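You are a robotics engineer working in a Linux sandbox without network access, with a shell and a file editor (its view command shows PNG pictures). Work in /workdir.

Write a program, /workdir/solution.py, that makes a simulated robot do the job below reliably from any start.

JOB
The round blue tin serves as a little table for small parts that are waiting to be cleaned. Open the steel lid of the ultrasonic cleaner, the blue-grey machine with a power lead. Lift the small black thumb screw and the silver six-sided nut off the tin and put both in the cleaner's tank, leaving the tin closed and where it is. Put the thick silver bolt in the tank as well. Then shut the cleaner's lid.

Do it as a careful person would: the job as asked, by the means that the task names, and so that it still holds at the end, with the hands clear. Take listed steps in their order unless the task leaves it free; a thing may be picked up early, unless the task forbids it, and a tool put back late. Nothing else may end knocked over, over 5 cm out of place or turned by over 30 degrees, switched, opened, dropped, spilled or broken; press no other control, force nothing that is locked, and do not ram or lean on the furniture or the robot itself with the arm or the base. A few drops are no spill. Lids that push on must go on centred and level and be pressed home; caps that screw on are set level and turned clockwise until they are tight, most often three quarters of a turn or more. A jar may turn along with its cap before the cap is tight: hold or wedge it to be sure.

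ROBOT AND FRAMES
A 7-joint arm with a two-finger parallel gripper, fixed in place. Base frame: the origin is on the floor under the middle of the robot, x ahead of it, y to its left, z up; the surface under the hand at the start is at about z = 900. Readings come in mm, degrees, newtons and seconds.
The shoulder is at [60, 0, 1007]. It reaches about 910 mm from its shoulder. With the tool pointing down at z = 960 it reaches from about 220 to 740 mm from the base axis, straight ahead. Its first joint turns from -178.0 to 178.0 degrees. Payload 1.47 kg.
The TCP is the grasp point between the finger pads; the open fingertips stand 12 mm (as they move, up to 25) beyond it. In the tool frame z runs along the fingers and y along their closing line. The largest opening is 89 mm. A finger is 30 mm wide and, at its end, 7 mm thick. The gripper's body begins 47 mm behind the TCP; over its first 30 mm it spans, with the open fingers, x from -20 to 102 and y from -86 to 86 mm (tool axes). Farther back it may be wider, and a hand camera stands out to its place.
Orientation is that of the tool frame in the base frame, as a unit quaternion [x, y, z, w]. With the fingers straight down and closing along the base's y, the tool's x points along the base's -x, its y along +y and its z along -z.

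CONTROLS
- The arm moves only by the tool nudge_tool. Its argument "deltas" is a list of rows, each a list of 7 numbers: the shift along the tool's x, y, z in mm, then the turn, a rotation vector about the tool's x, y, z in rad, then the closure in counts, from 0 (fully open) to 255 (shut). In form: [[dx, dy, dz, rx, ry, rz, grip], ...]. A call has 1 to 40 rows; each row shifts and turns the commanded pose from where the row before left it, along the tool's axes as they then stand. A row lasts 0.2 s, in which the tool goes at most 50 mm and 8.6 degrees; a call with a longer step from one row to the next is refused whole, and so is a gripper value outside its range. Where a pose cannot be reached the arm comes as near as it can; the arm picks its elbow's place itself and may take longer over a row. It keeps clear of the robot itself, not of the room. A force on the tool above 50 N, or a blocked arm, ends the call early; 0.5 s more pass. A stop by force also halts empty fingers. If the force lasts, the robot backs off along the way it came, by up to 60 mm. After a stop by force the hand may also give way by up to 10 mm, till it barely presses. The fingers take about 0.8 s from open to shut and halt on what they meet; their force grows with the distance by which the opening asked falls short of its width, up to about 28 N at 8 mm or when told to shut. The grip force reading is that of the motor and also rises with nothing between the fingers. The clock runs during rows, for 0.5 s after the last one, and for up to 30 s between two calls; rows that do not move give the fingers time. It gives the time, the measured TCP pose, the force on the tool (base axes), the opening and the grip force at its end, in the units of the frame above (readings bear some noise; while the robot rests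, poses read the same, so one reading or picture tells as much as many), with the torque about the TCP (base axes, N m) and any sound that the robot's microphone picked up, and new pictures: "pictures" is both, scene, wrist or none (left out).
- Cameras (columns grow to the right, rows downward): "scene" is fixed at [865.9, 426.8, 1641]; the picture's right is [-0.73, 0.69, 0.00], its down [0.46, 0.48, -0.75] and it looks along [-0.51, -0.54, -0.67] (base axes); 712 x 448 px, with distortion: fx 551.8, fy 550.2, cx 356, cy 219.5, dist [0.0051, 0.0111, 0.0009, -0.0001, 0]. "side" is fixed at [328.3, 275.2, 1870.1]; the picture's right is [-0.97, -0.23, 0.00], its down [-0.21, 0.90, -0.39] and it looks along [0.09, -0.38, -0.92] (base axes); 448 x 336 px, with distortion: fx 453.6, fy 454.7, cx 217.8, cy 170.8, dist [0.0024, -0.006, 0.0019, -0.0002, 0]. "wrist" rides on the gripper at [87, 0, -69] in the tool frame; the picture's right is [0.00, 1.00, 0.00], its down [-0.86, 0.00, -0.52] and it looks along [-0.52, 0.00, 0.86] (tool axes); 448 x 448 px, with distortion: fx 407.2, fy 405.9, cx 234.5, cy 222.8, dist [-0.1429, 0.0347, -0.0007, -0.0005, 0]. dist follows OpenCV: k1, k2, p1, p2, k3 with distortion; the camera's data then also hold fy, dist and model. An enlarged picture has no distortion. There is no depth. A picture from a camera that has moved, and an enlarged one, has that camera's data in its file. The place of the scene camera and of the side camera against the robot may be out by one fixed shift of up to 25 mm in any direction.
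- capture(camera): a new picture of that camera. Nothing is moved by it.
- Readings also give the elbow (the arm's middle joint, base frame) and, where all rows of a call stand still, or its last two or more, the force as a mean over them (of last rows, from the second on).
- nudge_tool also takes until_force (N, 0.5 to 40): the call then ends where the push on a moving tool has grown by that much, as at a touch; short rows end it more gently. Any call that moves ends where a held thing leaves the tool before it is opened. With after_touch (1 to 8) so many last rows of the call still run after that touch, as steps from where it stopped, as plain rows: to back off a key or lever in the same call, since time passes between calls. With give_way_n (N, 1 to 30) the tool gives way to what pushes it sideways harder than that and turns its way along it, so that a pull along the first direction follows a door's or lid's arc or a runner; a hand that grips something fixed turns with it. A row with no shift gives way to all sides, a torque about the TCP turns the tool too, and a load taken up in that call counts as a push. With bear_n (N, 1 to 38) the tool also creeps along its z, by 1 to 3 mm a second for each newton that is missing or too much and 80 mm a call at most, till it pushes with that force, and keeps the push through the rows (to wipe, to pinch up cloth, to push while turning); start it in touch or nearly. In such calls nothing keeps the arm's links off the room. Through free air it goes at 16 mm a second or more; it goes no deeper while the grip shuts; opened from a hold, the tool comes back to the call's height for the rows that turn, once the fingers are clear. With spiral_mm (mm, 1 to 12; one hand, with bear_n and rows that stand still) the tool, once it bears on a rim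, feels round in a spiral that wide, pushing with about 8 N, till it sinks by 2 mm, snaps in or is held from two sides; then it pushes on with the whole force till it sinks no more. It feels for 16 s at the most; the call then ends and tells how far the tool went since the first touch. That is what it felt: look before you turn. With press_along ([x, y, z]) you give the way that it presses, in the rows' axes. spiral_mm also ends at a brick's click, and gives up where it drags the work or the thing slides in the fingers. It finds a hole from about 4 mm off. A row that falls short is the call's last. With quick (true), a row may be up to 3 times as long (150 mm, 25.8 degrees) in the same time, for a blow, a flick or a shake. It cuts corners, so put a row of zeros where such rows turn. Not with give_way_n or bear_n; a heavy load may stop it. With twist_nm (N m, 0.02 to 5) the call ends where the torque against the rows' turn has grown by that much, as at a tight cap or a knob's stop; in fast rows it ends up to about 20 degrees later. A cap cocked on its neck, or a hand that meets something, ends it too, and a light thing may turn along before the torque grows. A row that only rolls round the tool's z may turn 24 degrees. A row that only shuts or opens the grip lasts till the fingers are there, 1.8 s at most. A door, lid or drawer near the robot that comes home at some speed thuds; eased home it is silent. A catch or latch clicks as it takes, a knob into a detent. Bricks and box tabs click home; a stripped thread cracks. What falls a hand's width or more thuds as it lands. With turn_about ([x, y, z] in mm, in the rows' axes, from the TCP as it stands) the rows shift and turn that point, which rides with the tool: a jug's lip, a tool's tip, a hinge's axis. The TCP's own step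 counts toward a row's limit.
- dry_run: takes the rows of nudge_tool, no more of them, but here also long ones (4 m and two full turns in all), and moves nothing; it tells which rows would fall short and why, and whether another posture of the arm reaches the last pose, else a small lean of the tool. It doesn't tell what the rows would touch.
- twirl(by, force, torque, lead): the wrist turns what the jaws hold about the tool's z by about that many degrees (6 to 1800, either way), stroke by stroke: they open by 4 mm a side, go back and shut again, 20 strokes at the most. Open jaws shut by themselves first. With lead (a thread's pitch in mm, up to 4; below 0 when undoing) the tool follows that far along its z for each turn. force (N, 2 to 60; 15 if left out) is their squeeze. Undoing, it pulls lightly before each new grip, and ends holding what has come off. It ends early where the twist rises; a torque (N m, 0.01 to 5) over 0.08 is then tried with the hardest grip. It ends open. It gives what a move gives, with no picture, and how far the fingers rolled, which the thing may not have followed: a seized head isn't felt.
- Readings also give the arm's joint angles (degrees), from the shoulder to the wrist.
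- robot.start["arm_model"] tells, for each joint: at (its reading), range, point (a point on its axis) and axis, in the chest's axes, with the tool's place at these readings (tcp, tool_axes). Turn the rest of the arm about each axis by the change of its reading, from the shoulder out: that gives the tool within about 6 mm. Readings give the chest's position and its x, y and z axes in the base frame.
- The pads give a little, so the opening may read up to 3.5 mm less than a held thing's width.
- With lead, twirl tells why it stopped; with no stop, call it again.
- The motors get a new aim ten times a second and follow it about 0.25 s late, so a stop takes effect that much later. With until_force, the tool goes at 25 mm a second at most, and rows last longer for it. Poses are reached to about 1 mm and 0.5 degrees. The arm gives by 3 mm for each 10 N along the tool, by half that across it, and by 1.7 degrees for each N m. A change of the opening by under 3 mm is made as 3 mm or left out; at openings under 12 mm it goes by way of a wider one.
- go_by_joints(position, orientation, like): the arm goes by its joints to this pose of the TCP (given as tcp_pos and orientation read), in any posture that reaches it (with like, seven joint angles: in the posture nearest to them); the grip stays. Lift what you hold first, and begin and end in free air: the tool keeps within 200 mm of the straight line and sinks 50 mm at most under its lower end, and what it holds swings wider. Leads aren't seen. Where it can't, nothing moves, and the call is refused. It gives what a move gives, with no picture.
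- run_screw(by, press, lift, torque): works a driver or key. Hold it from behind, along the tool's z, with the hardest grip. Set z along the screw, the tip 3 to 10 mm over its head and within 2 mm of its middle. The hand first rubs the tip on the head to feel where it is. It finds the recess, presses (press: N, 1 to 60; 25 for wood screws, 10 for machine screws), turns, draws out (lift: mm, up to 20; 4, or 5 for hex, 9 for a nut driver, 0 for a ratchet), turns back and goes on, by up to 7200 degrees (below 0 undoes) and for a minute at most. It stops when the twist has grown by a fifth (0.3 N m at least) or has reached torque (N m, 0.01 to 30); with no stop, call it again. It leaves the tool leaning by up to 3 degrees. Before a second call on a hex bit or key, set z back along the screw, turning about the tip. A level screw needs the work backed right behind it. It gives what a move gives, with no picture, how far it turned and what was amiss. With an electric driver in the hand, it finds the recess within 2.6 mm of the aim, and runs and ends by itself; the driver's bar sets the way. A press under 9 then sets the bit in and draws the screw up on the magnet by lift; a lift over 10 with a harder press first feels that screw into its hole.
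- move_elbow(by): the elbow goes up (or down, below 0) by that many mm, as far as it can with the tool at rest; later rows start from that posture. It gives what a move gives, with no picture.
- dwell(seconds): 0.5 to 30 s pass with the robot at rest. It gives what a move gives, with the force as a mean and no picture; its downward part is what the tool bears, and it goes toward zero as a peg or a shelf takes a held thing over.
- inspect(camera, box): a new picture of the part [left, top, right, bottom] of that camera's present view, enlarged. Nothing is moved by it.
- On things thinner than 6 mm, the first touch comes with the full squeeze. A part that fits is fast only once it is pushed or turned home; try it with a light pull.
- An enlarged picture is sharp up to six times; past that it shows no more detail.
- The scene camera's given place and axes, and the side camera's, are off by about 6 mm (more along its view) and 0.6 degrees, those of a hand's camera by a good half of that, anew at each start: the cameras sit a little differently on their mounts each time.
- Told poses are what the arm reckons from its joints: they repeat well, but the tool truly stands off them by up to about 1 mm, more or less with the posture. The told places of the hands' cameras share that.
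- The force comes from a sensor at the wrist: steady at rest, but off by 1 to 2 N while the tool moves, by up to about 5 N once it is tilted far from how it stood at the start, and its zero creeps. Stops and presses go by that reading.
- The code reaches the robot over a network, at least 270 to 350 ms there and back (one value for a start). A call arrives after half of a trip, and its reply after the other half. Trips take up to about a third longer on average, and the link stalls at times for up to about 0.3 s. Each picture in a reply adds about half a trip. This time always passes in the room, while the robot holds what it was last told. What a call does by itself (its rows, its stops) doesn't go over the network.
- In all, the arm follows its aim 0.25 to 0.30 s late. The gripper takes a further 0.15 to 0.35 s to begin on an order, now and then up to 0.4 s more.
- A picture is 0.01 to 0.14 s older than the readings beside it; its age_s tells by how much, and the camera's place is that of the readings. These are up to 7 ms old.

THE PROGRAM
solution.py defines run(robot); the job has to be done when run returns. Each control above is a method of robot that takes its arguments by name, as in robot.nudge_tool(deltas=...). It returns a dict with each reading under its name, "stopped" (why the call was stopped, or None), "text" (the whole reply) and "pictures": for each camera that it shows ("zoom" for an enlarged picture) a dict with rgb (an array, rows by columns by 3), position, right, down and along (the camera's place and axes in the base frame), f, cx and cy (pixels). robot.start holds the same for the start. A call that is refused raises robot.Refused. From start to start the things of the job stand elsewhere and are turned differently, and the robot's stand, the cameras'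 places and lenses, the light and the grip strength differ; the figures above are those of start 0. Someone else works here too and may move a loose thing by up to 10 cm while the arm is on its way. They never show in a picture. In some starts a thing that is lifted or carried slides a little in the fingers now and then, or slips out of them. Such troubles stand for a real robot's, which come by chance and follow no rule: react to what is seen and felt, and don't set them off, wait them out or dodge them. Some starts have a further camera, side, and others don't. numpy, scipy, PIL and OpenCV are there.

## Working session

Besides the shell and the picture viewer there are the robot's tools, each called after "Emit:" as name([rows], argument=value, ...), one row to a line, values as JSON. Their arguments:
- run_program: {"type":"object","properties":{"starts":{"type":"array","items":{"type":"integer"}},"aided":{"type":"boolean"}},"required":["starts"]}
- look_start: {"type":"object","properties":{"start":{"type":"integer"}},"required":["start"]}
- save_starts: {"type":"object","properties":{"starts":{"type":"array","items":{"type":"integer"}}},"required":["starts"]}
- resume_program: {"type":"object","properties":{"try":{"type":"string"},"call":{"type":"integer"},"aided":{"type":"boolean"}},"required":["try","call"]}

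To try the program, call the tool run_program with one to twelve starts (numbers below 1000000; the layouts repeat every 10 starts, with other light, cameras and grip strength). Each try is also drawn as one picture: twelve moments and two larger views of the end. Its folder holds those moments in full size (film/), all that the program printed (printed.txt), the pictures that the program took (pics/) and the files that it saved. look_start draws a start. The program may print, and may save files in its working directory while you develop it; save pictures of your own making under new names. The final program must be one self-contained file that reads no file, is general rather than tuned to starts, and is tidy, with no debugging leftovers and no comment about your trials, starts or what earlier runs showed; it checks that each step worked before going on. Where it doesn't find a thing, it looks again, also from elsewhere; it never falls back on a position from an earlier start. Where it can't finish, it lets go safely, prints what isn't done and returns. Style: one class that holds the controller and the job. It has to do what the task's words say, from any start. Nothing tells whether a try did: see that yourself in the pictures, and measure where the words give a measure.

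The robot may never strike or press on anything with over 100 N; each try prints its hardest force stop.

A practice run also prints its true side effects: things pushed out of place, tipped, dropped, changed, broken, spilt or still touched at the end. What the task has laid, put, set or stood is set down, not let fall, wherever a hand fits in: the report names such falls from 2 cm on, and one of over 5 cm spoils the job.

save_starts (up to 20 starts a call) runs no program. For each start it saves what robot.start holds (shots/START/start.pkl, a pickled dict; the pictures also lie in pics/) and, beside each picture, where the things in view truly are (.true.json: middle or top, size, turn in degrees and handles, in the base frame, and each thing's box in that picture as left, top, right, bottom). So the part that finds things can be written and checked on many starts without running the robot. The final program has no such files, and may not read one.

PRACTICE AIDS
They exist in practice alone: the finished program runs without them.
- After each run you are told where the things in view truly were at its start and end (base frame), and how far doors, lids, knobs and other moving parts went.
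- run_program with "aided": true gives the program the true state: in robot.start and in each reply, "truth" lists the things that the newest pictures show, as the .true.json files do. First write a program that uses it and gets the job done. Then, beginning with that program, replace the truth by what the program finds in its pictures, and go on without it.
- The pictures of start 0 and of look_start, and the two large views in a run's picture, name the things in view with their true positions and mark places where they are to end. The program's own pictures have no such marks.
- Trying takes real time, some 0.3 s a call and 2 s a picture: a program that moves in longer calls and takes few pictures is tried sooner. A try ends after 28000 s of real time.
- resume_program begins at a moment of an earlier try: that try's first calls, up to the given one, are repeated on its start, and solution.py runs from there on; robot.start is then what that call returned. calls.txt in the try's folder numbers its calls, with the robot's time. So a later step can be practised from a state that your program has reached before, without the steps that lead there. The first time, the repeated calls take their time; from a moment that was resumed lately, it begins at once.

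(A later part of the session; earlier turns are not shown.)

```bash
cd /workdir && cat dev/job.py dev/aided.py dev/tail.py dev/geo.py dev/mont.py
```

```text
    # ------------------------------------------------------------------ the lid

    def knob_pose(self, lid_angle, back=0.0):
        """The tool at the knob. It turns less than the lid does: the knob swivels between the pads."""
        axes = attitude(self.heading, 0.3 * lid_angle - 10)
        return self.on_cleaner(KNOB + 1.0 * UP, lid_angle) - (FINGER_REACH - 8 + back) * axes[:, 2], axes

    def holds_knob(self):
        return abs(self.reading["opening"] - 2 * KNOB_RADIUS) < 4

    def swing_lid(self, goal):
        """Take the knob, carry it along its arc to the angle `goal`, let go and back off."""
        self.set_jaws(50.0)
        if not self.travel(*self.knob_pose(self.lid_angle, back=60)):
            raise RuntimeError("the hand cannot get to the lid's knob")
        if self.go_straight(*self.knob_pose(self.lid_angle), step=5.0, until_force=6):
            self.set_jaws(SHUT)
        if self.holds_knob():
            angles = np.linspace(self.lid_angle, goal, int(abs(goal - self.lid_angle) / 2.5) + 2)[1:]
            self.follow([self.knob_pose(angle) for angle in angles], until_force=25)
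            self.debug_arc()
            if goal == 0 and self.holds_knob():
                self.go_straight(self.tcp - 5 * UP, step=1.0, until_force=4)
            self.lid_angle = min(np.arange(0.0, 101), key=lambda a: np.linalg.norm(self.knob_pose(a)[0] - self.tcp))
        self.set_jaws(50.0)
        self.go_straight(self.tcp - 60 * self.axes[:, 2], step=15.0)

    def bring_lid(self, goal, tolerance):
        """Swing the lid to an angle and check by sight that it stays there."""
        for _ in range(4):
            self.swing_lid(goal)
            self.lid_angle = self.measure_lid()
            if abs(self.lid_angle - goal) <= tolerance:
                return
        raise RuntimeError(f"the lid stands at {self.lid_angle:.0f} degrees")

    # ------------------------------------------------------------------ the parts

    def plan_grasp(self, part):
        """The most upright pose that has the fingertips down either side of the part, and the grip that it uses."""
        outwards = self.azimuth(part.place)
        options = []
        for grip, lean, towards in product(part.grips, range(0, 37, 4), range(0, 360, 30)):
            swing = abs(wrap(grip.heading - outwards))
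            if (lean or not towards) and swing < 150:
                roll = abs(lean * np.sin(np.radians(towards)))
                options.append((grip.cost + lean + roll + swing / 8, grip, lean, grip.heading + towards))
        for _, grip, lean, towards in sorted(options, key=lambda option: option[0]):
            axes = attitude(grip.heading, lean, towards)
            (slope, roll, drop), opening = axes[2], grip.width + grip.play
            tip_height = 15 * abs(slope) + (opening / 2 + 7) * abs(roll)
            above_tips = part.place[2] - part.support - tip_height - LIFT_OFF
            across = np.clip(min(above_tips - 3, 0) / slope, -9, 9) if abs(slope) > 0.05 else 0.0
            depth = (above_tips - across * slope) / -drop
            place = part.place - axes @ [across, 0, FINGER_REACH - depth] - LIFT_OFF * UP
            if depth > 1.5 and self.clear_of_tin(part, place, axes, opening) and all(
                    self.clearance(place + up * UP, axes, opening) > 7 for up in (0, 30, 60)):
                return place, axes, grip
        raise RuntimeError(f"the hand cannot get at the {part.name}")

    def clear_of_tin(self, part, place, axes, opening):
        if self.tin is None or part.support > self.bench_z + 5:
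            return True
        hand = place + self.hand_outline(opening) @ axes.T - self.tin
        return np.maximum(np.hypot(hand[:, 0], hand[:, 1]) - TIN_RADIUS, hand[:, 2]).min() > 2

    def holds_part(self):
        return self.opening_asked == SHUT and self.reading["opening"] > 3.0

    def pick(self, part):
        """Take the part from where it was just seen and lift it. True if it is in the fingers."""
        place, axes, grip = self.plan_grasp(part)
        self.set_jaws(grip.width + grip.play)
        if not self.travel(place + 60 * UP, axes):
            return False
        touch = self.feel_down(place, axes, early=6, late=8)
        self.debug_pick(part, place, axes, touch)
        if touch is not None and touch < 4:
            self.rise(LIFT_OFF)
            self.set_jaws(SHUT)
            self.state('grip')
            if not self.holds_part():
                self.set_jaws(grip.width + grip.play)
        self.go_straight(place + 60 * UP, axes, step=10.0)
        return self.holds_part()

    def free_spots(self, name):
        """Places on the tank's floor where the hand fits in, the ones clear of other parts first."""
        wish = {SCREW: (20, -24), NUT: (20, 42), BOLT: (0, 8)}[name]
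        spots = product((0,) if name == BOLT else (-4, 8, 20), range(-42, 43, 6))
        half = np.array([31.0 if name == BOLT else 15.0, GRIP_WIDTH[name] / 2 + 12, 1.0])

        def merit(spot):
            middle = np.r_[spot, 0.0]
            gap = box_distance(self.tank_content, (middle - half, middle + half)).min(initial=4.0)
            return gap - np.hypot(*np.subtract(spot, wish)) / 100

        return sorted(spots, key=merit, reverse=True)

    def set_down(self, name):
        """Carry the held part to the tank, lower it until it touches the floor and let go."""
        for x, y in self.free_spots(name)[:1]:
            axes = attitude(self.heading, np.sign(y) * max(abs(y) - 24, 0), self.heading + 90)
            place = self.on_cleaner(TANK_FLOOR + [x, y, 0]) - FINGER_REACH * axes[:, 2]
            above = place + 115 * UP
            if not self.travel(above, axes) or not self.holds_part():
                break
            touch = self.feel_down(place, axes, early=12, late=6)
            self.debug_place((name, x, y), touch)
            self.set_jaws(self.reading["opening"] + 10)
            self.go_straight(above, axes, step=15.0)

    def put_in_tank(self, name):
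        for _ in range(6):
            part = self.find_part(name)
            if self.pick(part):
                self.set_down(name)
            if self.new_in_tank(name):
                return
        raise RuntimeError(f"the {name} did not get into the tank")

    # ------------------------------------------------------------------ the job

    def work(self):
        steps = [("find the cleaner", self.locate_cleaner),
                 ("open the lid", self.open_cleaner),
                 *[(f"put the {name} in the tank", lambda name=name: self.put_in_tank(name))
                   for name in (SCREW, NUT, BOLT)],
                 ("shut the lid", lambda: self.bring_lid(0.0, 1.5))]
        for index, (title, step) in enumerate(steps):
            try:
                step()
            except (RuntimeError, self.robot.Refused) as trouble:
                print(f"Stopped: {trouble}. Not done: {', '.join(title for title, _ in steps[index:])}.")
                return

    def open_cleaner(self):
        self.bring_lid(LID_OPEN, 6.0)
        self.tank_view = self.view_tank()

    def shot(self, tag, target=None, half=None, cam='wrist'):
        import pickle
        self.n = getattr(self, 'n', 0) + 1
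        if target is None:
            rep = self.robot.capture(camera=cam); pic = rep['pictures'][cam]
        else:
            w = dict(self.robot.start['pictures']['wrist']); R0 = Rotation.from_quat(self.robot.start['orientation']).as_matrix()
            C = self.axes @ R0.T @ np.column_stack([w['right'], w['down'], w['along']])
            c = C.T @ (target - self.tcp - self.axes @ self.camera_offset)
            u = w['cx'] + w['f'] * c[0] / c[2]; v = w['cy'] + w['f'] * c[1] / c[2]; h = half * w['f'] / c[2]
            rep = self.robot.inspect(camera='wrist', box=[int(max(0, u - h)), int(max(0, v - h)), int(min(448, u + h)), int(min(448, v + h))]); pic = rep['pictures']['zoom']
        self.note(rep)
        pickle.dump(dict(pic=pic, truth=dict(self.truth), p=self.tcp, R=self.axes, lid=self.lid_angle), open('%02d_%s.pkl' % (self.n, tag), 'wb'))

    def note(self, rep):
        for t in rep.get('truth', []): self.truth[t['name']] = t

    def state(self, *a):
        r = self.reading
        print(*a, 't', r['time'], r['tcp_pos'], 'F', r['contact_force'], 'open', r['opening'], 'q', np.round(r['joint angles']).astype(int).tolist(), (r['stopped'] or '')[18:45], flush=True, file=open('log.txt', 'a'))

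    def debug_arc(self): self.state('arc')
    def debug_pick(self, part, place, axes, touch): self.state('pick', part.name, np.round(part.place), 'z', np.round(axes[:, 2], 2), 'hd %.0f' % bearing(axes[:, 0]), 'touch', touch)
    def debug_place(self, name, touch): self.state('place', name, 'touch', touch)

    def locate_cleaner(self):
        self.truth = {}; self.note(self.robot.start)
        lid = self.truth['cleaner lid']; self.hinge = np.array(lid['pivot']); ax = lid['axis']
        self.heading = bearing(ax) + 90; self.cleaner_axes = turn(UP, self.heading)
        knob = self.on_cleaner(KNOB)
        self.unwind(*self.view_pose(knob, [300])); self.shot('far'); self.state('far')
        for i, (h, d) in enumerate(((0, 210), (60, 210), (-60, 210))):
            assert self.move_over(knob, [d], headings=[h, h * 0.7]); self.shot('knob%d' % i)
        for i, lean in enumerate((-10,)):
            axes = attitude(self.heading, lean)
            assert self.travel(knob - 110 * axes[:, 2], axes); self.shot('knob%d' % (i + 3))

    def measure_lid(self):
        assert self.move_over(self.on_cleaner([150, 0, 0]), [320, 360])
        self.shot('lid'); print('lid', self.lid_angle, self.truth['cleaner lid']['now'])
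        return self.truth['cleaner lid']['now']

    def view_tank(self):
        floor = self.on_cleaner(TANK_FLOOR)
        assert self.move_over(floor, [350, 380])
        self.shot('tank', floor, 95)

    def new_in_tank(self, name):
        self.view_tank(); t = self.truth[{SCREW: 'small thumb screw'}.get(name, name)]
        loc = (np.array(t['centre']) - self.on_cleaner(TANK_FLOOR)) @ self.cleaner_axes
        self.state('in tank?', name, np.round(loc), t['tilt'])
        ok = np.all(np.abs(loc[:2]) < TANK_HALF) and 0 < loc[2] < 40
        if ok: self.tank_content = np.vstack([self.tank_content] + [[loc[0] + a, loc[1] + b, 0] for a in (-8, 8) for b in (-8, 8)])
        return ok

    def find_part(self, name):
        key = {SCREW: 'small thumb screw'}.get(name, name)
        self.shot('scene', cam='scene')
        if key not in self.truth: self.shot('side', cam='side')
        t = self.truth[key]; c = np.array(t['centre'])
        if name != NUT:
            self.move_over(np.r_[c[:2] + [50, -60], 900], [420, 380, 340]); self.shot('survey')
        for _ in range(4):
            t = self.truth[key]; c = np.array(t['centre'])
            assert self.move_over(c, [210, 250, 290, 330]); self.shot('over_' + name[-3:]); self.shot('zoom_' + name[-3:], c, 55)
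            t = self.truth[key]
            if np.linalg.norm(np.array(t['centre']) - c) < 3: break
            print('MOVED', name, c, t)
        foot, top = t['foot_top_z']
        c = np.array(t['centre'], float)
        heads = {SCREW: np.arange(0, 360, 30.0) + self.azimuth(c), NUT: np.arange(0, 360, 60.0) + t['yaw'], BOLT: np.array([0, 180.0]) + t['yaw']}[name]
        if name == BOLT: c[2] = foot + 6.7
        if name == SCREW and t['tilt'] < 10: c[2] = top - 4
        return SimpleNamespace(name=name, place=c, support=foot, grips=[SimpleNamespace(heading=h, width=GRIP_WIDTH[name], play=10 if name == BOLT else 13, cost=0) for h in heads])


def run(robot):
    CleanerJob(robot).work()
import pickle,numpy as np,cv2
np.set_printoptions(precision=1, suppress=True, linewidth=160)
def K(pic): return np.array([[pic['f'],0,pic['cx']],[0,pic.get('fy',pic['f']),pic['cy']],[0,0,1]])
def D(pic): return np.array(pic.get('dist',np.zeros(5)),float)
def proj(pic,P):
    d=np.atleast_2d(P)-pic['position']
    c=np.stack([d@pic['right'],d@pic['down'],d@pic['along']],1)
    return cv2.projectPoints(c,np.zeros(3),np.zeros(3),K(pic),D(pic))[0].reshape(-1,2)
def ray(pic,uv):
    n=cv2.undistortPoints(np.array(uv,float).reshape(-1,1,2),K(pic),D(pic)).reshape(-1,2)
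    return n[:,:1]*pic['right']+n[:,1:]*pic['down']+pic['along']
def onz(pic,uv,z):
    r=ray(pic,uv); return pic['position']+r*((z-pic['position'][2])/r[:,2:3])
def tri(obs):
    A=np.zeros((3,3));b=np.zeros(3)
    for pic,uv in obs:
        r=ray(pic,uv)[0]; r/=np.linalg.norm(r); M=np.eye(3)-np.outer(r,r); A+=M; b+=M@pic['position']
    return np.linalg.solve(A,b)
def L(f): return pickle.load(open(f,'rb'))['pic']
import sys,cv2,numpy as np,pickle
# mont.py out cols size files...
out,cols,size=sys.argv[1],int(sys.argv[2]),int(sys.argv[3])
ims=[]
for f in sys.argv[4:]:
    im=pickle.load(open(f,'rb'))['pic']['rgb'][:,:,::-1].copy() if f.endswith('pkl') else cv2.imread(f)
    k=size/max(im.shape[:2]); im=cv2.resize(im,None,fx=k,fy=k,interpolation=cv2.INTER_AREA if k<1 else cv2.INTER_CUBIC)
    c=np.zeros((size,size,3),np.uint8); c[:im.shape[0],:im.shape[1]]=im[:size,:size]
    cv2.putText(c,'/'.join(f.split('/')[1:])[-34:],(3,14),0,0.45,(0,255,255),1); ims.append((c,im.shape[0]))
h=max(i[1] for i in ims); ims=[i[0][:h] for i in ims]
while len(ims)%cols: ims.append(ims[0]*0)
cv2.imwrite(out,np.vstack([np.hstack(ims[i:i+cols]) for i in range(0,len(ims),cols)]))
```

```bash
cd /workdir && ls runs/007_start4 runs/007_start9 && cat runs/007_start4/log.txt | cut -c1-260; cat runs/007_start4/printed.txt | cut -c1-200
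```

```text
runs/007_start4:
01_far.pkl
02_knob0.pkl
03_knob1.pkl
04_knob2.pkl
05_knob3.pkl
06_lid.pkl
07_tank.pkl
08_scene.pkl
09_survey.pkl
10_over_rew.pkl
11_zoom_rew.pkl
12_tank.pkl
13_scene.pkl
14_over_nut.pkl
15_zoom_nut.pkl
16_tank.pkl
17_scene.pkl
18_survey.pkl
19_over_olt.pkl
20_zoom_olt.pkl
21_tank.pkl
22_scene.pkl
23_survey.pkl
24_over_olt.pkl
25_zoom_olt.pkl
26_tank.pkl
27_scene.pkl
28_survey.pkl
29_over_olt.pkl
30_zoom_olt.pkl
31_tank.pkl
32_scene.pkl
33_survey.pkl
34_over_olt.pkl
35_zoom_olt.pkl
36_tank.pkl
37_scene.pkl
38_survey.pkl
39_over_olt.pkl
40_zoom_olt.pkl
41_tank.pkl
42_scene.pkl
43_survey.pkl
44_over_olt.pkl
45_zoom_olt.pkl
46_tank.pkl
calls.txt
film
film.png
log.txt
pics
printed.txt
solution.py

runs/007_start9:
01_far.pkl
02_knob0.pkl
03_knob1.pkl
04_knob2.pkl
05_knob3.pkl
06_lid.pkl
07_tank.pkl
08_scene.pkl
09_survey.pkl
10_over_rew.pkl
11_zoom_rew.pkl
12_tank.pkl
13_scene.pkl
14_over_nut.pkl
15_zoom_nut.pkl
16_tank.pkl
17_scene.pkl
18_survey.pkl
19_over_olt.pkl
20_zoom_olt.pkl
21_tank.pkl
22_scene.pkl
23_survey.pkl
24_over_olt.pkl
25_zoom_olt.pkl
26_tank.pkl
27_scene.pkl
28_survey.pkl
29_over_olt.pkl
30_zoom_olt.pkl
31_tank.pkl
32_scene.pkl
33_survey.pkl
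34_over_olt.pkl
35_zoom_olt.pkl
36_tank.pkl
37_scene.pkl
38_survey.pkl
39_over_olt.pkl
40_zoom_olt.pkl
41_tank.pkl
42_scene.pkl
43_survey.pkl
44_over_olt.pkl
45_zoom_olt.pkl
46_tank.pkl
calls.txt
film
film.png
log.txt
pics
printed.txt
solution.py
far t 3.7 [386.1, 143.6, 1254.2] F [-0.2, -0.3, 0.2] open 88.9 q [21, -32, 1, 106, 1, 85, -1] 
arc t 36.3 [285.9, 164.9, 1152.8] F [-0.2, 0.8, 4.7] open 24.1 q [21, -51, 14, 131, 1, 82, 32] 
pick thumb screw [650. 135. 946.] z [ 0.  0. -1.] hd 13 touch -0.39999999999997726 t 63.4 [650.1, 135.3, 947.6] F [-0.5, -0.4, 0.4] open 28.8 q [20, 28, -9, 83, 4, 69, -2] the force on the tool chang
grip t 66.2 [650.2, 135.1, 948.8] F [0.0, -0.4, -0.2] open 16.6 q [20, 28, -9, 83, 4, 70, -2] 
place ('thumb screw', 20, -24) touch 2.6000000000000227 t 79.6 [415.6, 141.3, 988.6] F [0.0, -0.1, -0.3] open 16.6 q [24, -18, -2, 131, -1, 66, 22]  the force on the tool chan
in tank? thumb screw [-16. -20.  13.] 180 t 86.3 [346.3, 141.5, 1214.5] F [0.1, -0.3, -0.1] open 88.9 q [29, -42, -2, 118, -2, 82, 2] 
pick nut [650. 170. 927.] z [ 0.  0. -1.] hd 30 touch -0.5 t 101.0 [650.1, 169.7, 947.5] F [0.2, -0.5, 0.6] open 29.5 q [22, 29, -8, 80, 4, 70, -16] the force on the tool chang
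grip t 103.8 [650.3, 169.9, 948.6] F [0.2, -0.3, -0.3] open 15.8 q [22, 29, -8, 80, 4, 70, -16] 
place ('nut', 20, 42) touch 8.623587092621165 t 116.2 [416.1, 198.9, 993.4] F [0.2, 0.0, 0.1] open 15.8 q [25, -18, -3, 134, 18, 58, 12] the force on the tool chang
in tank? nut [21. 42.  4.] 0 t 123.1 [345.6, 141.2, 1215.0] F [0.2, -0.1, -0.3] open 88.9 q [26, -43, 0, 119, 0, 82, 0] 
pick bolt [736.  -4. 907.] z [ 0.07 -0.02 -1.  ] hd -14 touch 2.41455163734247 t 143.0 [734.6, -7.3, 928.4] F [0.2, -0.4, -0.3] open 20.5 q [10, 42, -17, 66, 11, 69, 9] the force on the tool chang
grip t 145.6 [735.4, -4.4, 931.3] F [0.3, -0.4, -0.2] open 0.0 q [10, 42, -17, 65, 11, 70, 9] 
in tank? bolt [ 272. -190.  -52.] 0 t 154.7 [347.7, 141.3, 1213.5] F [0.2, -0.2, -0.1] open 88.9 q [29, -42, -1, 118, -1, 82, 1] 
pick bolt [667. -25. 907.] z [ 0.  0. -1.] hd -9 touch -0.2999999999999545 t 173.3 [666.8, -24.8, 924.7] F [-0.2, -0.4, 0.5] open 20.9 q [13, 30, -20, 85, 11, 67, 0] the force on the tool chang
grip t 176.0 [666.9, -24.7, 926.0] F [0.1, -0.2, -0.5] open 9.7 q [13, 30, -20, 85, 11, 67, 1] 
in tank? bolt [ 185. -171.  -55.] 119 t 184.6 [345.5, 141.5, 1214.5] F [0.0, -0.2, 0.0] open 88.9 q [28, -42, -1, 119, -1, 82, 1] 
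pick bolt [580.  -6. 898.] z [ 0.  0. -1.] hd -11 touch 8.799999999999955 t 201.6 [580.0, -7.0, 924.8] F [-0.2, -0.2, 0.8] open 20.5 q [14, 12, -16, 110, 4, 59, 8] the force on the tool chang
in tank? bolt [ 185. -171.  -55.] 119 t 207.7 [345.5, 142.3, 1212.8] F [0.4, 0.0, -0.3] open 88.9 q [27, -42, 0, 119, -1, 82, 0] 
pick bolt [580.  -6. 898.] z [ 0.  0. -1.] hd -11 touch 8.799999999999955 t 224.7 [579.4, -6.1, 924.8] F [-0.2, -0.1, 0.4] open 20.5 q [12, 12, -14, 110, 3, 59, 8] the force on the tool chang
in tank? bolt [ 185. -171.  -55.] 119 t 230.8 [346.8, 141.7, 1213.8] F [0.2, 0.2, -0.2] open 88.9 q [26, -42, 0, 119, 0, 82, -1] 
pick bolt [580.  -6. 898.] z [ 0.  0. -1.] hd -11 touch 8.799999999999955 t 247.8 [580.1, -5.8, 924.8] F [-0.2, 0.2, 0.8] open 20.5 q [11, 12, -13, 109, 3, 59, 8] the force on the tool chang
in tank? bolt [ 185. -171.  -55.] 119 t 253.9 [344.6, 141.3, 1213.2] F [-0.1, -0.2, -0.5] open 88.9 q [24, -42, 1, 119, 1, 82, -1] 
pick bolt [580.  -6. 898.] z [ 0.  0. -1.] hd -11 touch 8.700000000000045 t 269.8 [580.0, -6.1, 924.7] F [-0.3, -0.3, 0.3] open 20.9 q [10, 12, -11, 110, 3, 59, 9]  the force on the tool chan
in tank? bolt [ 185. -171.  -55.] 119 t 275.9 [346.9, 141.3, 1215.0] F [-0.1, 0.1, -0.3] open 88.9 q [22, -42, 2, 118, 3, 82, -2] 
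lid 97.0 99.1
Stopped: the bolt did not get into the tank. Not done: put the bolt in the tank, shut the lid.
```

```bash
cd /workdir && cat runs/007_start9/log.txt | cut -c1-230; grep -n "" runs/007_start4/calls.txt | sed -n 30,110p | cut -c1-200
```

```text
far t 3.7 [382.6, 55.8, 1254.6] F [0.1, -0.6, 0.8] open 88.8 q [9, -37, 0, 108, 0, 87, 0] 
arc t 38.5 [285.6, 65.1, 1152.1] F [0.2, 1.4, 5.2] open 24.1 q [5, -61, 7, 136, 3, 86, 10] 
pick thumb screw [650.  35. 946.] z [ 0.  0. -1.] hd 3 touch 0.0 t 67.2 [650.2, 34.4, 948.0] F [-0.1, -0.1, 0.4] open 28.9 q [4, 24, -1, 88, 0, 67, 0] the force on the tool chang
grip t 70.2 [650.2, 34.6, 949.0] F [-0.1, -0.2, 0.3] open 16.0 q [4, 24, -1, 88, 0, 67, 0] 
place ('thumb screw', 20, -24) touch 3.7999999999999545 t 83.8 [415.5, 41.6, 989.8] F [-0.1, -0.1, 0.3] open 16.0 q [5, -23, 1, 135, 1, 67, 6] the force on the tool chang
in tank? thumb screw [ 22. -23.  13.] 0 t 91.4 [341.6, 54.6, 1214.1] F [0.0, -0.8, 0.8] open 88.8 q [9, -48, 1, 121, 1, 85, -1] 
pick nut [650.  70. 927.] z [ 0.  0. -1.] hd 30 touch -0.10000000000002274 t 106.9 [650.6, 69.9, 947.9] F [-0.4, 0.0, 1.4] open 28.9 q [5, 25, 2, 86, -1, 68, -23] the force on the tool chang
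grip t 109.7 [650.5, 70.0, 949.1] F [-0.3, 0.1, 0.5] open 16.0 q [5, 25, 2, 86, 0, 68, -23] 
place ('nut', 20, 42) touch 8.923587092621233 t 122.9 [416.2, 98.6, 993.7] F [0.2, 0.5, 1.1] open 16.0 q [4, -23, 1, 137, 20, 65, -3] the force on the tool chang
in tank? nut [21. 41.  4.] 0 t 130.5 [341.1, 54.3, 1213.9] F [0.1, -0.4, 0.8] open 88.8 q [3, -48, 3, 122, 5, 84, -5] 
pick bolt [550. -84. 907.] z [ 0.  0. -1.] hd 47 touch 0.39999999999997726 t 150.9 [550.3, -84.3, 925.4] F [-0.4, -0.2, 0.8] open 20.4 q [-6, 8, -4, 115, 0, 57, -57] the force on the tool chang
grip t 153.9 [550.4, -84.2, 926.2] F [-0.1, 0.0, 0.3] open 9.6 q [-6, 8, -4, 115, 0, 58, -57] 
in tank? bolt [ 158. -146.  -54.] 60 t 160.1 [341.5, 55.6, 1213.4] F [0.4, -0.7, 0.7] open 88.8 q [-6, -49, 7, 121, 9, 86, -10] 
pick bolt [553. -81. 900.] z [ 0.  0. -1.] hd 54 touch 7.100000000000023 t 180.2 [552.5, -81.4, 925.1] F [-0.6, -0.2, 1.5] open 20.0 q [-13, 8, 4, 114, -1, 58, -63] the force on the tool chang
in tank? bolt [ 158. -146.  -54.] 60 t 186.5 [340.6, 54.5, 1213.4] F [0.3, -0.8, 0.8] open 88.8 q [-14, -50, 10, 121, 14, 87, -15] 
pick bolt [553. -81. 900.] z [ 0.  0. -1.] hd 54 touch 7.2000000000000455 t 205.9 [553.8, -81.0, 925.2] F [0.1, -0.1, 1.0] open 20.8 q [-23, 8, 14, 114, -2, 57, -62]  the force on the tool chan
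in tank? bolt [ 158. -146.  -54.] 60 t 212.2 [341.8, 55.1, 1214.3] F [0.3, -0.5, 0.9] open 88.8 q [-17, -50, 12, 121, 16, 88, -17] 
pick bolt [553. -81. 900.] z [ 0.  0. -1.] hd 54 touch 7.2000000000000455 t 231.4 [553.0, -80.7, 925.2] F [-0.5, 0.1, 1.3] open 20.4 q [-21, 8, 12, 114, -2, 58, -62]  the force on the tool chan
in tank? bolt [ 158. -146.  -54.] 60 t 237.7 [342.2, 54.2, 1214.1] F [0.2, -0.8, 1.0] open 88.8 q [-17, -50, 12, 121, 16, 88, -17] 
pick bolt [553. -81. 900.] z [ 0.  0. -1.] hd 54 touch 7.2000000000000455 t 257.7 [553.4, -81.2, 925.2] F [-0.3, 0.0, 1.1] open 19.6 q [-26, 9, 17, 114, -3, 58, -61] the force on the tool chang
in tank? bolt [ 158. -146.  -54.] 60 t 264.0 [339.7, 54.2, 1212.9] F [0.4, -0.7, 0.7] open 88.8 q [-18, -51, 12, 121, 17, 88, -18] 
pick bolt [553. -81. 900.] z [ 0.  0. -1.] hd 54 touch 7.2000000000000455 t 283.8 [553.6, -80.7, 925.2] F [-0.4, 0.1, 1.4] open 20.0 q [-23, 8, 14, 114, -2, 58, -61] the force on the tool chang
in tank? bolt [ 158. -146.  -54.] 60 t 290.1 [339.2, 54.7, 1212.6] F [0.4, -0.7, 0.8] open 88.8 q [-18, -51, 12, 121, 16, 87, -17] 
30:30 61.1 s nudge_tool
31:31 63.4 s nudge_tool
32:32 64.4 s nudge_tool
33:33 66.2 s nudge_tool
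34:34 68.2 s nudge_tool
35:35 71.8 s nudge_tool
36:36 76.9 s nudge_tool
37:37 79.6 s nudge_tool
38:38 81.2 s nudge_tool
39:39 83.6 s nudge_tool
40:40 86.3 s nudge_tool
41:41 86.6 s inspect
42:42 87.1 s capture
43:43 90.7 s nudge_tool
44:44 91.0 s capture
45:45 91.4 s inspect
46:46 93.6 s nudge_tool
47:47 95.6 s nudge_tool
48:48 98.7 s nudge_tool
49:49 101.0 s nudge_tool
50:50 102.0 s nudge_tool
51:51 103.8 s nudge_tool
52:52 105.8 s nudge_tool
53:53 109.1 s nudge_tool
54:54 114.2 s nudge_tool
55:55 116.2 s nudge_tool
56:56 117.8 s nudge_tool
57:57 120.2 s nudge_tool
58:58 123.1 s nudge_tool
59:59 123.4 s inspect
60:60 123.9 s capture
61:61 128.6 s nudge_tool
62:62 128.9 s capture
63:63 131.9 s nudge_tool
64:64 132.2 s capture
65:65 132.7 s inspect
66:66 135.3 s nudge_tool
67:67 137.3 s nudge_tool
68:68 140.5 s nudge_tool
69:69 143.0 s nudge_tool
70:70 144.0 s nudge_tool
71:71 145.6 s nudge_tool
72:72 147.4 s nudge_tool
73:73 149.5 s nudge_tool
74:74 154.7 s nudge_tool
75:75 155.0 s inspect
76:76 155.4 s capture
77:77 159.6 s nudge_tool
78:78 159.9 s capture
79:79 162.9 s nudge_tool
80:80 163.2 s capture
81:81 163.6 s inspect
82:82 166.0 s nudge_tool
83:83 168.1 s nudge_tool
84:84 171.1 s nudge_tool
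85:85 173.3 s nudge_tool
86:86 174.4 s nudge_tool
87:87 176.0 s nudge_tool
88:88 178.0 s nudge_tool
89:89 179.8 s nudge_tool
90:90 184.6 s nudge_tool
91:91 184.9 s inspect
92:92 185.3 s capture
93:93 188.9 s nudge_tool
94:94 189.2 s capture
95:95 192.2 s nudge_tool
96:96 192.5 s capture
97:97 193.0 s inspect
98:98 195.3 s nudge_tool
99:99 197.4 s nudge_tool
100:100 200.4 s nudge_tool
101:101 201.6 s nudge_tool
102:102 203.7 s nudge_tool
103:103 207.7 s nudge_tool
104:104 208.0 s inspect
105:105 208.5 s capture
106:106 212.2 s nudge_tool
107:107 212.5 s capture
108:108 215.4 s nudge_tool
109:109 215.8 s capture
110:110 216.2 s inspect
```

```bash
cd /workdir && python dev/mont.py /tmp/m.png 4 400 runs/007_start4/{12_tank,16_tank,20_zoom_olt,25_zoom_olt,30_zoom_olt,29_over_olt,17_scene,22_scene}.pkl runs/007_start9/{19_over_olt,20_zoom_olt,25_zoom_olt,30_zoom_olt}.pkl
```

```text
(no output)
```

View /tmp/m.png

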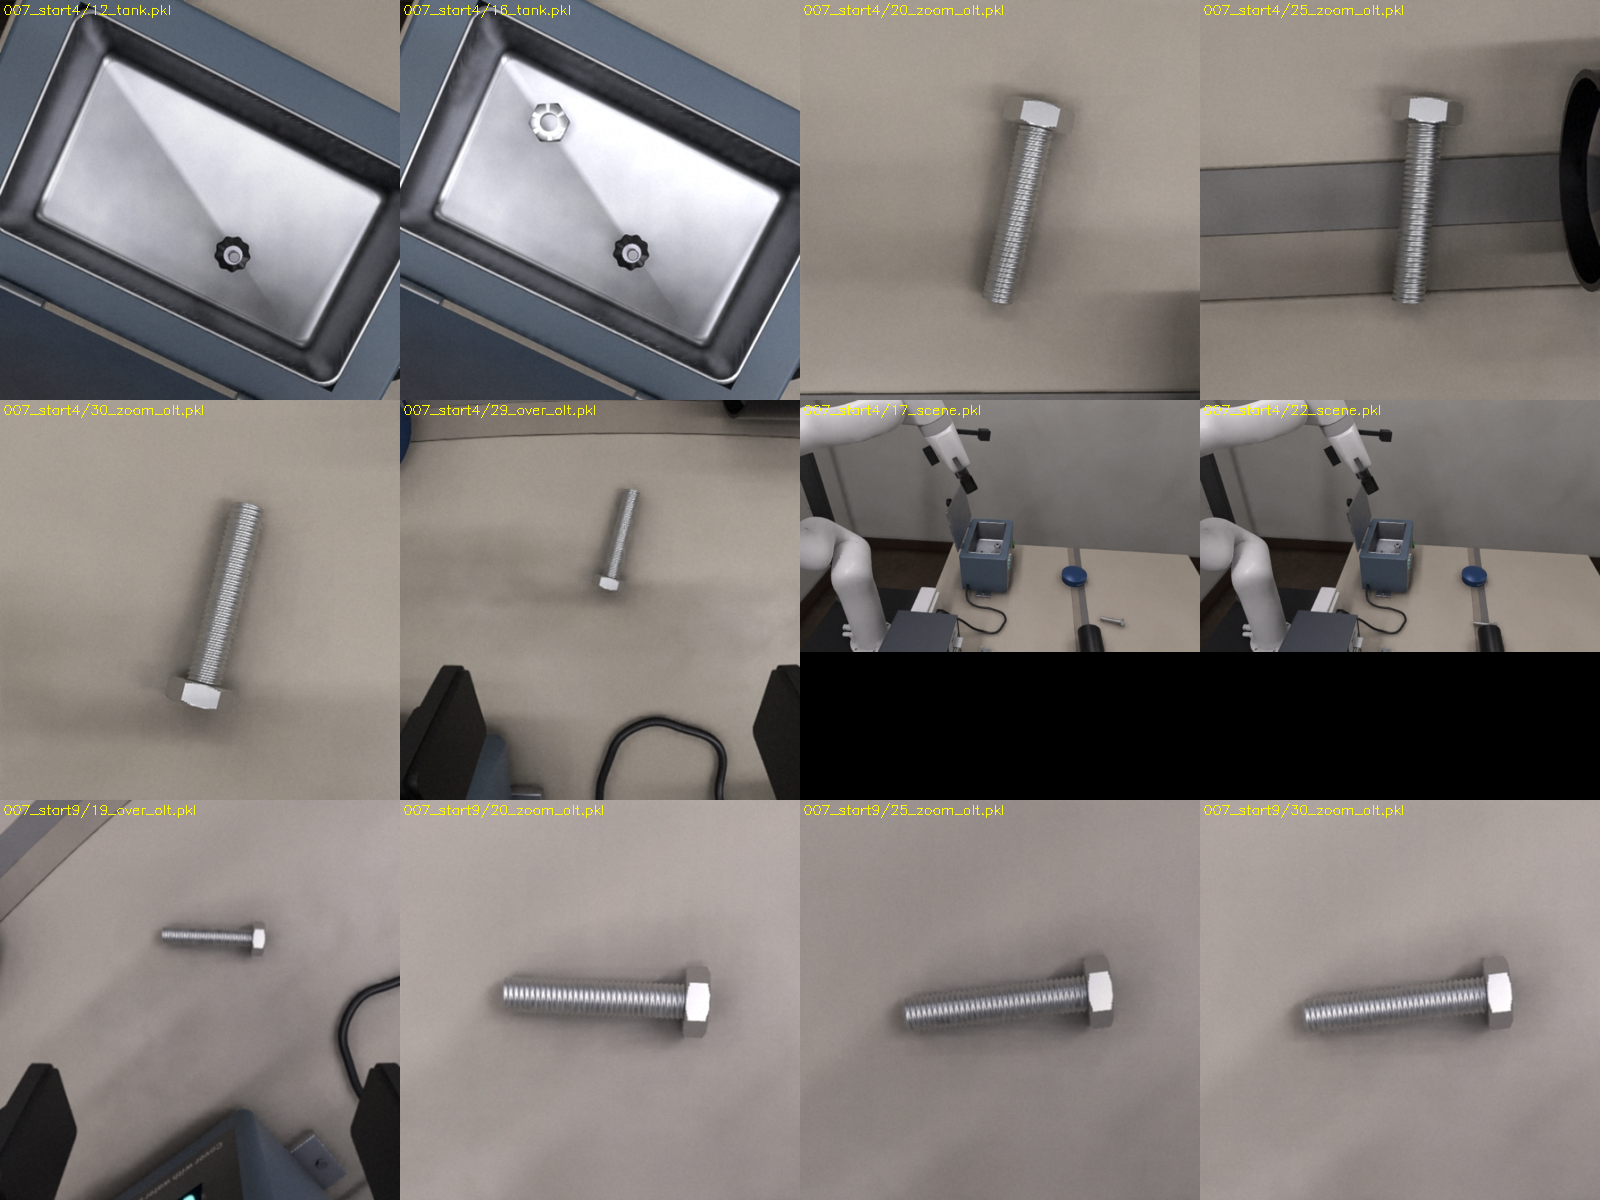

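```bash
cd /workdir && python -c "
import json,glob
for f in sorted(glob.glob('shots/4/pics/*.true.json')):
    d=json.load(open(f))
    print(f)
    for t in (d if isinstance(d,list) else d.get('things',d)): print('  ',t)
" | cut -c1-330 | head -24; ls runs/007_start4/film; cat runs/007_start4/printed.txt; ls runs
```

```text
shots/4/pics/000_scene.true.json
   {'name': 'cleaner lid', 'centre': [396.0, 165.0, 1030.0], 'moves': 'turns', 'axis': [0.0, -1.0, 0.0], 'pivot': [328.0, 165.0, 1030.0], 'now': -0.0, 'shut_open': [0.0, 100.0], 'box': [282, 209, 377, 280]}
   {'name': 'small thumb screw', 'centre': [650.0, 135.0, 936.0], 'size': [16.0, 17.0, 26.0], 'yaw': 90.0, 'tilt': 0, 'foot_top_z': [923.0, 950.0], 'box': [485, 300, 496, 316]}
   {'name': 'nut', 'centre': [650.0, 170.0, 927.0], 'size': [19.0, 16.0, 8.0], 'yaw': 90.0, 'tilt': 0, 'foot_top_z': [923.0, 931.0], 'box': [482, 294, 493, 303]}
   {'name': 'bolt', 'centre': [736.0, -4.0, 909.0], 'size': [58.0, 20.0, 17.0], 'yaw': 166.0, 'tilt': 0, 'foot_top_z': [900.0, 917.0], 'box': [534, 385, 577, 403]}
   {'name': 'paste wax tin', 'centre': [650.0, 150.0, 910.0], 'size': [70.0, 70.0, 20.0], 'yaw': 90.0, 'tilt': 0, 'foot_top_z': [900.0, 919.0], 'box': [466, 315, 508, 334]}
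   {'name': 'nuts drawer', 'centre': [325.0, -205.0, 1027.0], 'moves': 'slides', 'axis': [1.0, 0.0, 0.0], 'now': 0.0, 'shut_open': [0.0, 85.0], 'box': [265, 391, 290, 449]}
   {'name': 'shims drawer', 'centre': [325.0, -205.0, 982.0], 'moves': 'slides', 'axis': [1.0, 0.0, 0.0], 'now': 0.0, 'shut_open': [0.0, 85.0], 'box': [273, 418, 290, 449]}
   {'name': 'studs drawer', 'centre': [325.0, -280.0, 982.0], 'moves': 'slides', 'axis': [1.0, 0.0, 0.0], 'now': 0.0, 'shut_open': [0.0, 85.0]}
   {'name': 'small parts cabinet', 'centre': [321.0, -280.0, 979.0], 'size': [229.0, 125.0, 159.0], 'yaw': 90.0, 'tilt': 0, 'foot_top_z': [900.0, 1059.0], 'box': [137, 374, 288, 449]}
   {'name': 'swivels drawer', 'centre': [325.0, -205.0, 937.0], 'moves': 'slides', 'axis': [1.0, 0.0, 0.0], 'now': 0.0, 'shut_open': [0.0, 85.0]}
   {'name': 'cleaner plug', 'centre': [313.0, -80.0, 952.0], 'size': [36.0, 36.0, 55.0], 'yaw': 90.0, 'tilt': 90, 'foot_top_z': [934.0, 970.0], 'box': [242, 372, 267, 381]}
   {'name': 'jags drawer', 'centre': [325.0, -280.0, 937.0], 'moves': 'slides', 'axis': [1.0, 0.0, 0.0], 'now': 0.0, 'shut_open': [0.0, 85.0]}
   {'name': 'cleaner lead', 'centre': [403.0, -27.0, 914.0], 'corners': [[341.0, -80.0, 952.0], [448.0, -71.0, 903.0], [455.0, -7.0, 903.0], [350.0, 64.0, 928.0]], 'top_z': 952.0, 'box': [281, 327, 368, 418]}
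   {'name': 'nylon cleaning brush', 'centre': [510.0, -140.0, 908.0], 'size': [190.0, 15.0, 17.0], 'yaw': 174.0, 'tilt': 0, 'foot_top_z': [900.0, 917.0], 'handles': [[548.0, -144.0, 904.0]], 'box': [320, 438, 346, 449]}
   {'name': 'kitchen scale', 'centre': [515.0, -290.0, 909.0], 'size': [170.0, 220.0, 18.0], 'yaw': 90.0, 'tilt': 0, 'foot_top_z': [900.0, 918.0]}
   {'name': 'kitchen scale tare button', 'centre': [601.0, -235.0, 919.0], 'handles': [[601.0, -235.0, 921.0]], 'moves': 'slides', 'axis': [0.0, 0.0, -1.0], 'now': -0.0, 'shut_open': [0.0, 2.0]}
shots/4/pics/000_side.true.json
   {'name': 'cleaner lid', 'centre': [396.0, 165.0, 1030.0], 'moves': 'turns', 'axis': [0.0, -1.0, 0.0], 'pivot': [328.0, 165.0, 1030.0], 'now': -0.0, 'shut_open': [0.0, 100.0], 'box': [179, 85, 266, 187]}
   {'name': 'small thumb screw', 'centre': [650.0, 135.0, 936.0], 'size': [16.0, 17.0, 26.0], 'yaw': 90.0, 'tilt': 0, 'foot_top_z': [923.0, 950.0], 'box': [325, 192, 333, 200]}
   {'name': 'nut', 'centre': [650.0, 170.0, 927.0], 'size': [19.0, 16.0, 8.0], 'yaw': 90.0, 'tilt': 0, 'foot_top_z': [923.0, 931.0], 'box': [327, 177, 336, 186]}
   {'name': 'bolt', 'centre': [736.0, -4.0, 909.0], 'size': [58.0, 20.0, 17.0], 'yaw': 166.0, 'tilt': 0, 'foot_top_z': [900.0, 917.0], 'box': [333, 261, 359, 281]}
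   {'name': 'paste wax tin', 'centre': [650.0, 150.0, 910.0], 'size': [70.0, 70.0, 20.0], 'yaw': 90.0, 'tilt': 0, 'foot_top_z': [900.0, 919.0]}
   {'name': 'nuts drawer', 'centre': [325.0, -205.0, 1027.0], 'moves': 'slides', 'axis': [1.0, 0.0, 0.0], 'now': 0.0, 'shut_open': [0.0, 85.0], 'box': [147, 293, 164, 328]}
00_0s.png
01_21s.png
02_46s.png
03_66s.png
04_84s.png
05_106s.png
06_124s.png
07_155s.png
08_185s.png
09_208s.png
10_247s.png
11_276s.png
lid 97.0 99.1
Stopped: the bolt did not get into the tank. Not done: put the bolt in the tank, shut the lid.
002_start0
003_start0
004_start5
004_start9
005_start5
006_start6
006_start8
007_start0
007_start1
007_start18
007_start2
007_start3
007_start4
007_start7
007_start9
```

View /workdir/runs/007_start4/film.png

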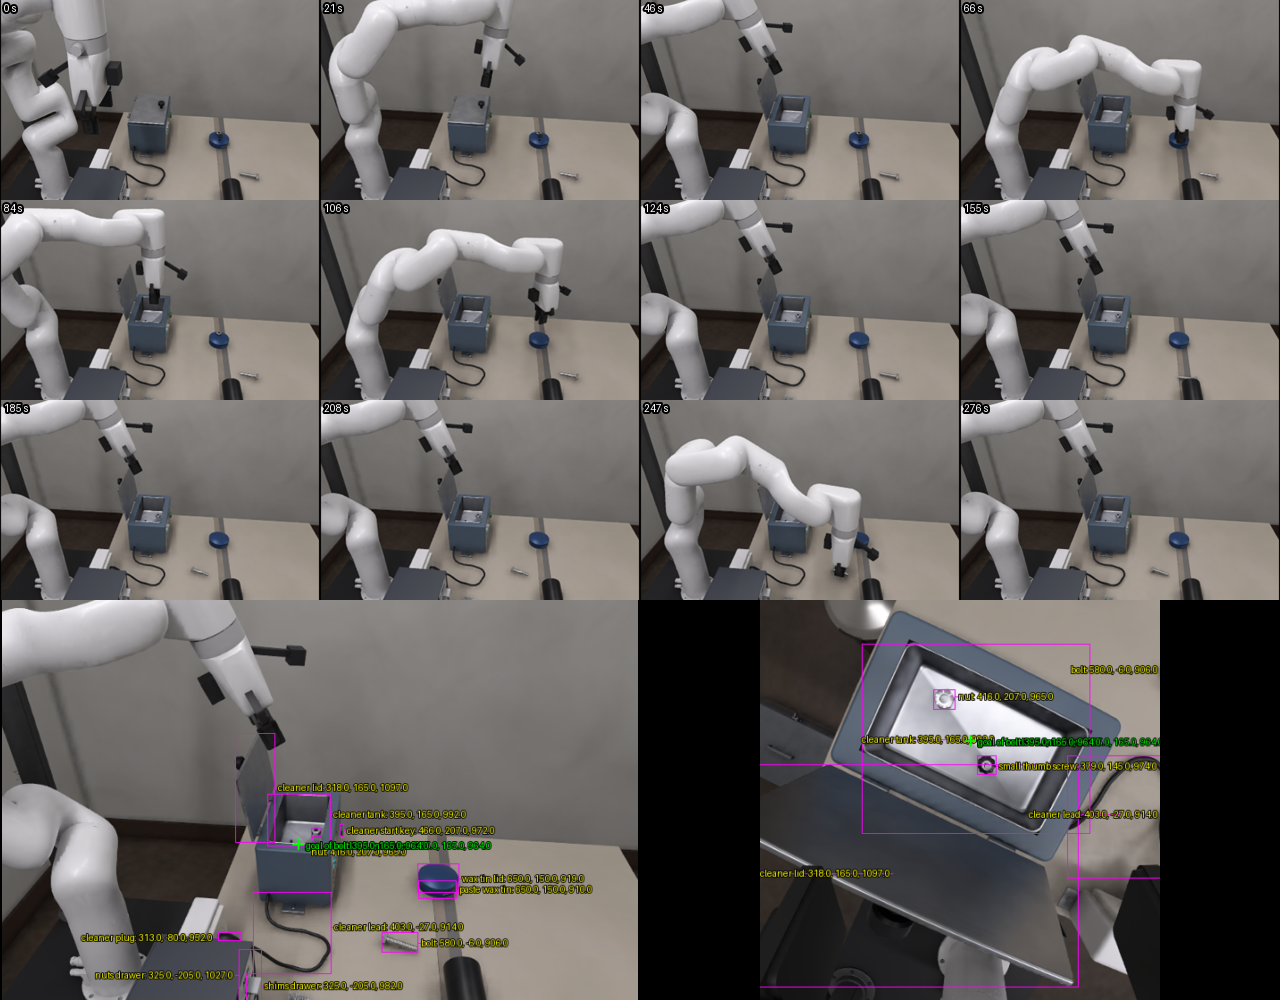

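```bash
cd /workdir && python dev/mont.py /tmp/m.png 4 480 $(for i in 0 1 2 3 4 5 6 7 8 9 10 11 12 13 14 15 16 17 18 19; do echo shots/$i/pics/000_scene.png; done); python dev/mont.py /tmp/m2.png 6 320 $(for i in 0 1 2 3 4 5 6 7 8 9 10 11 12 13 14 15 16 17; do echo shots/$i/pics/000_wrist.png; done) shots/*/pics/000_side.png
```

```text
(no output)
```

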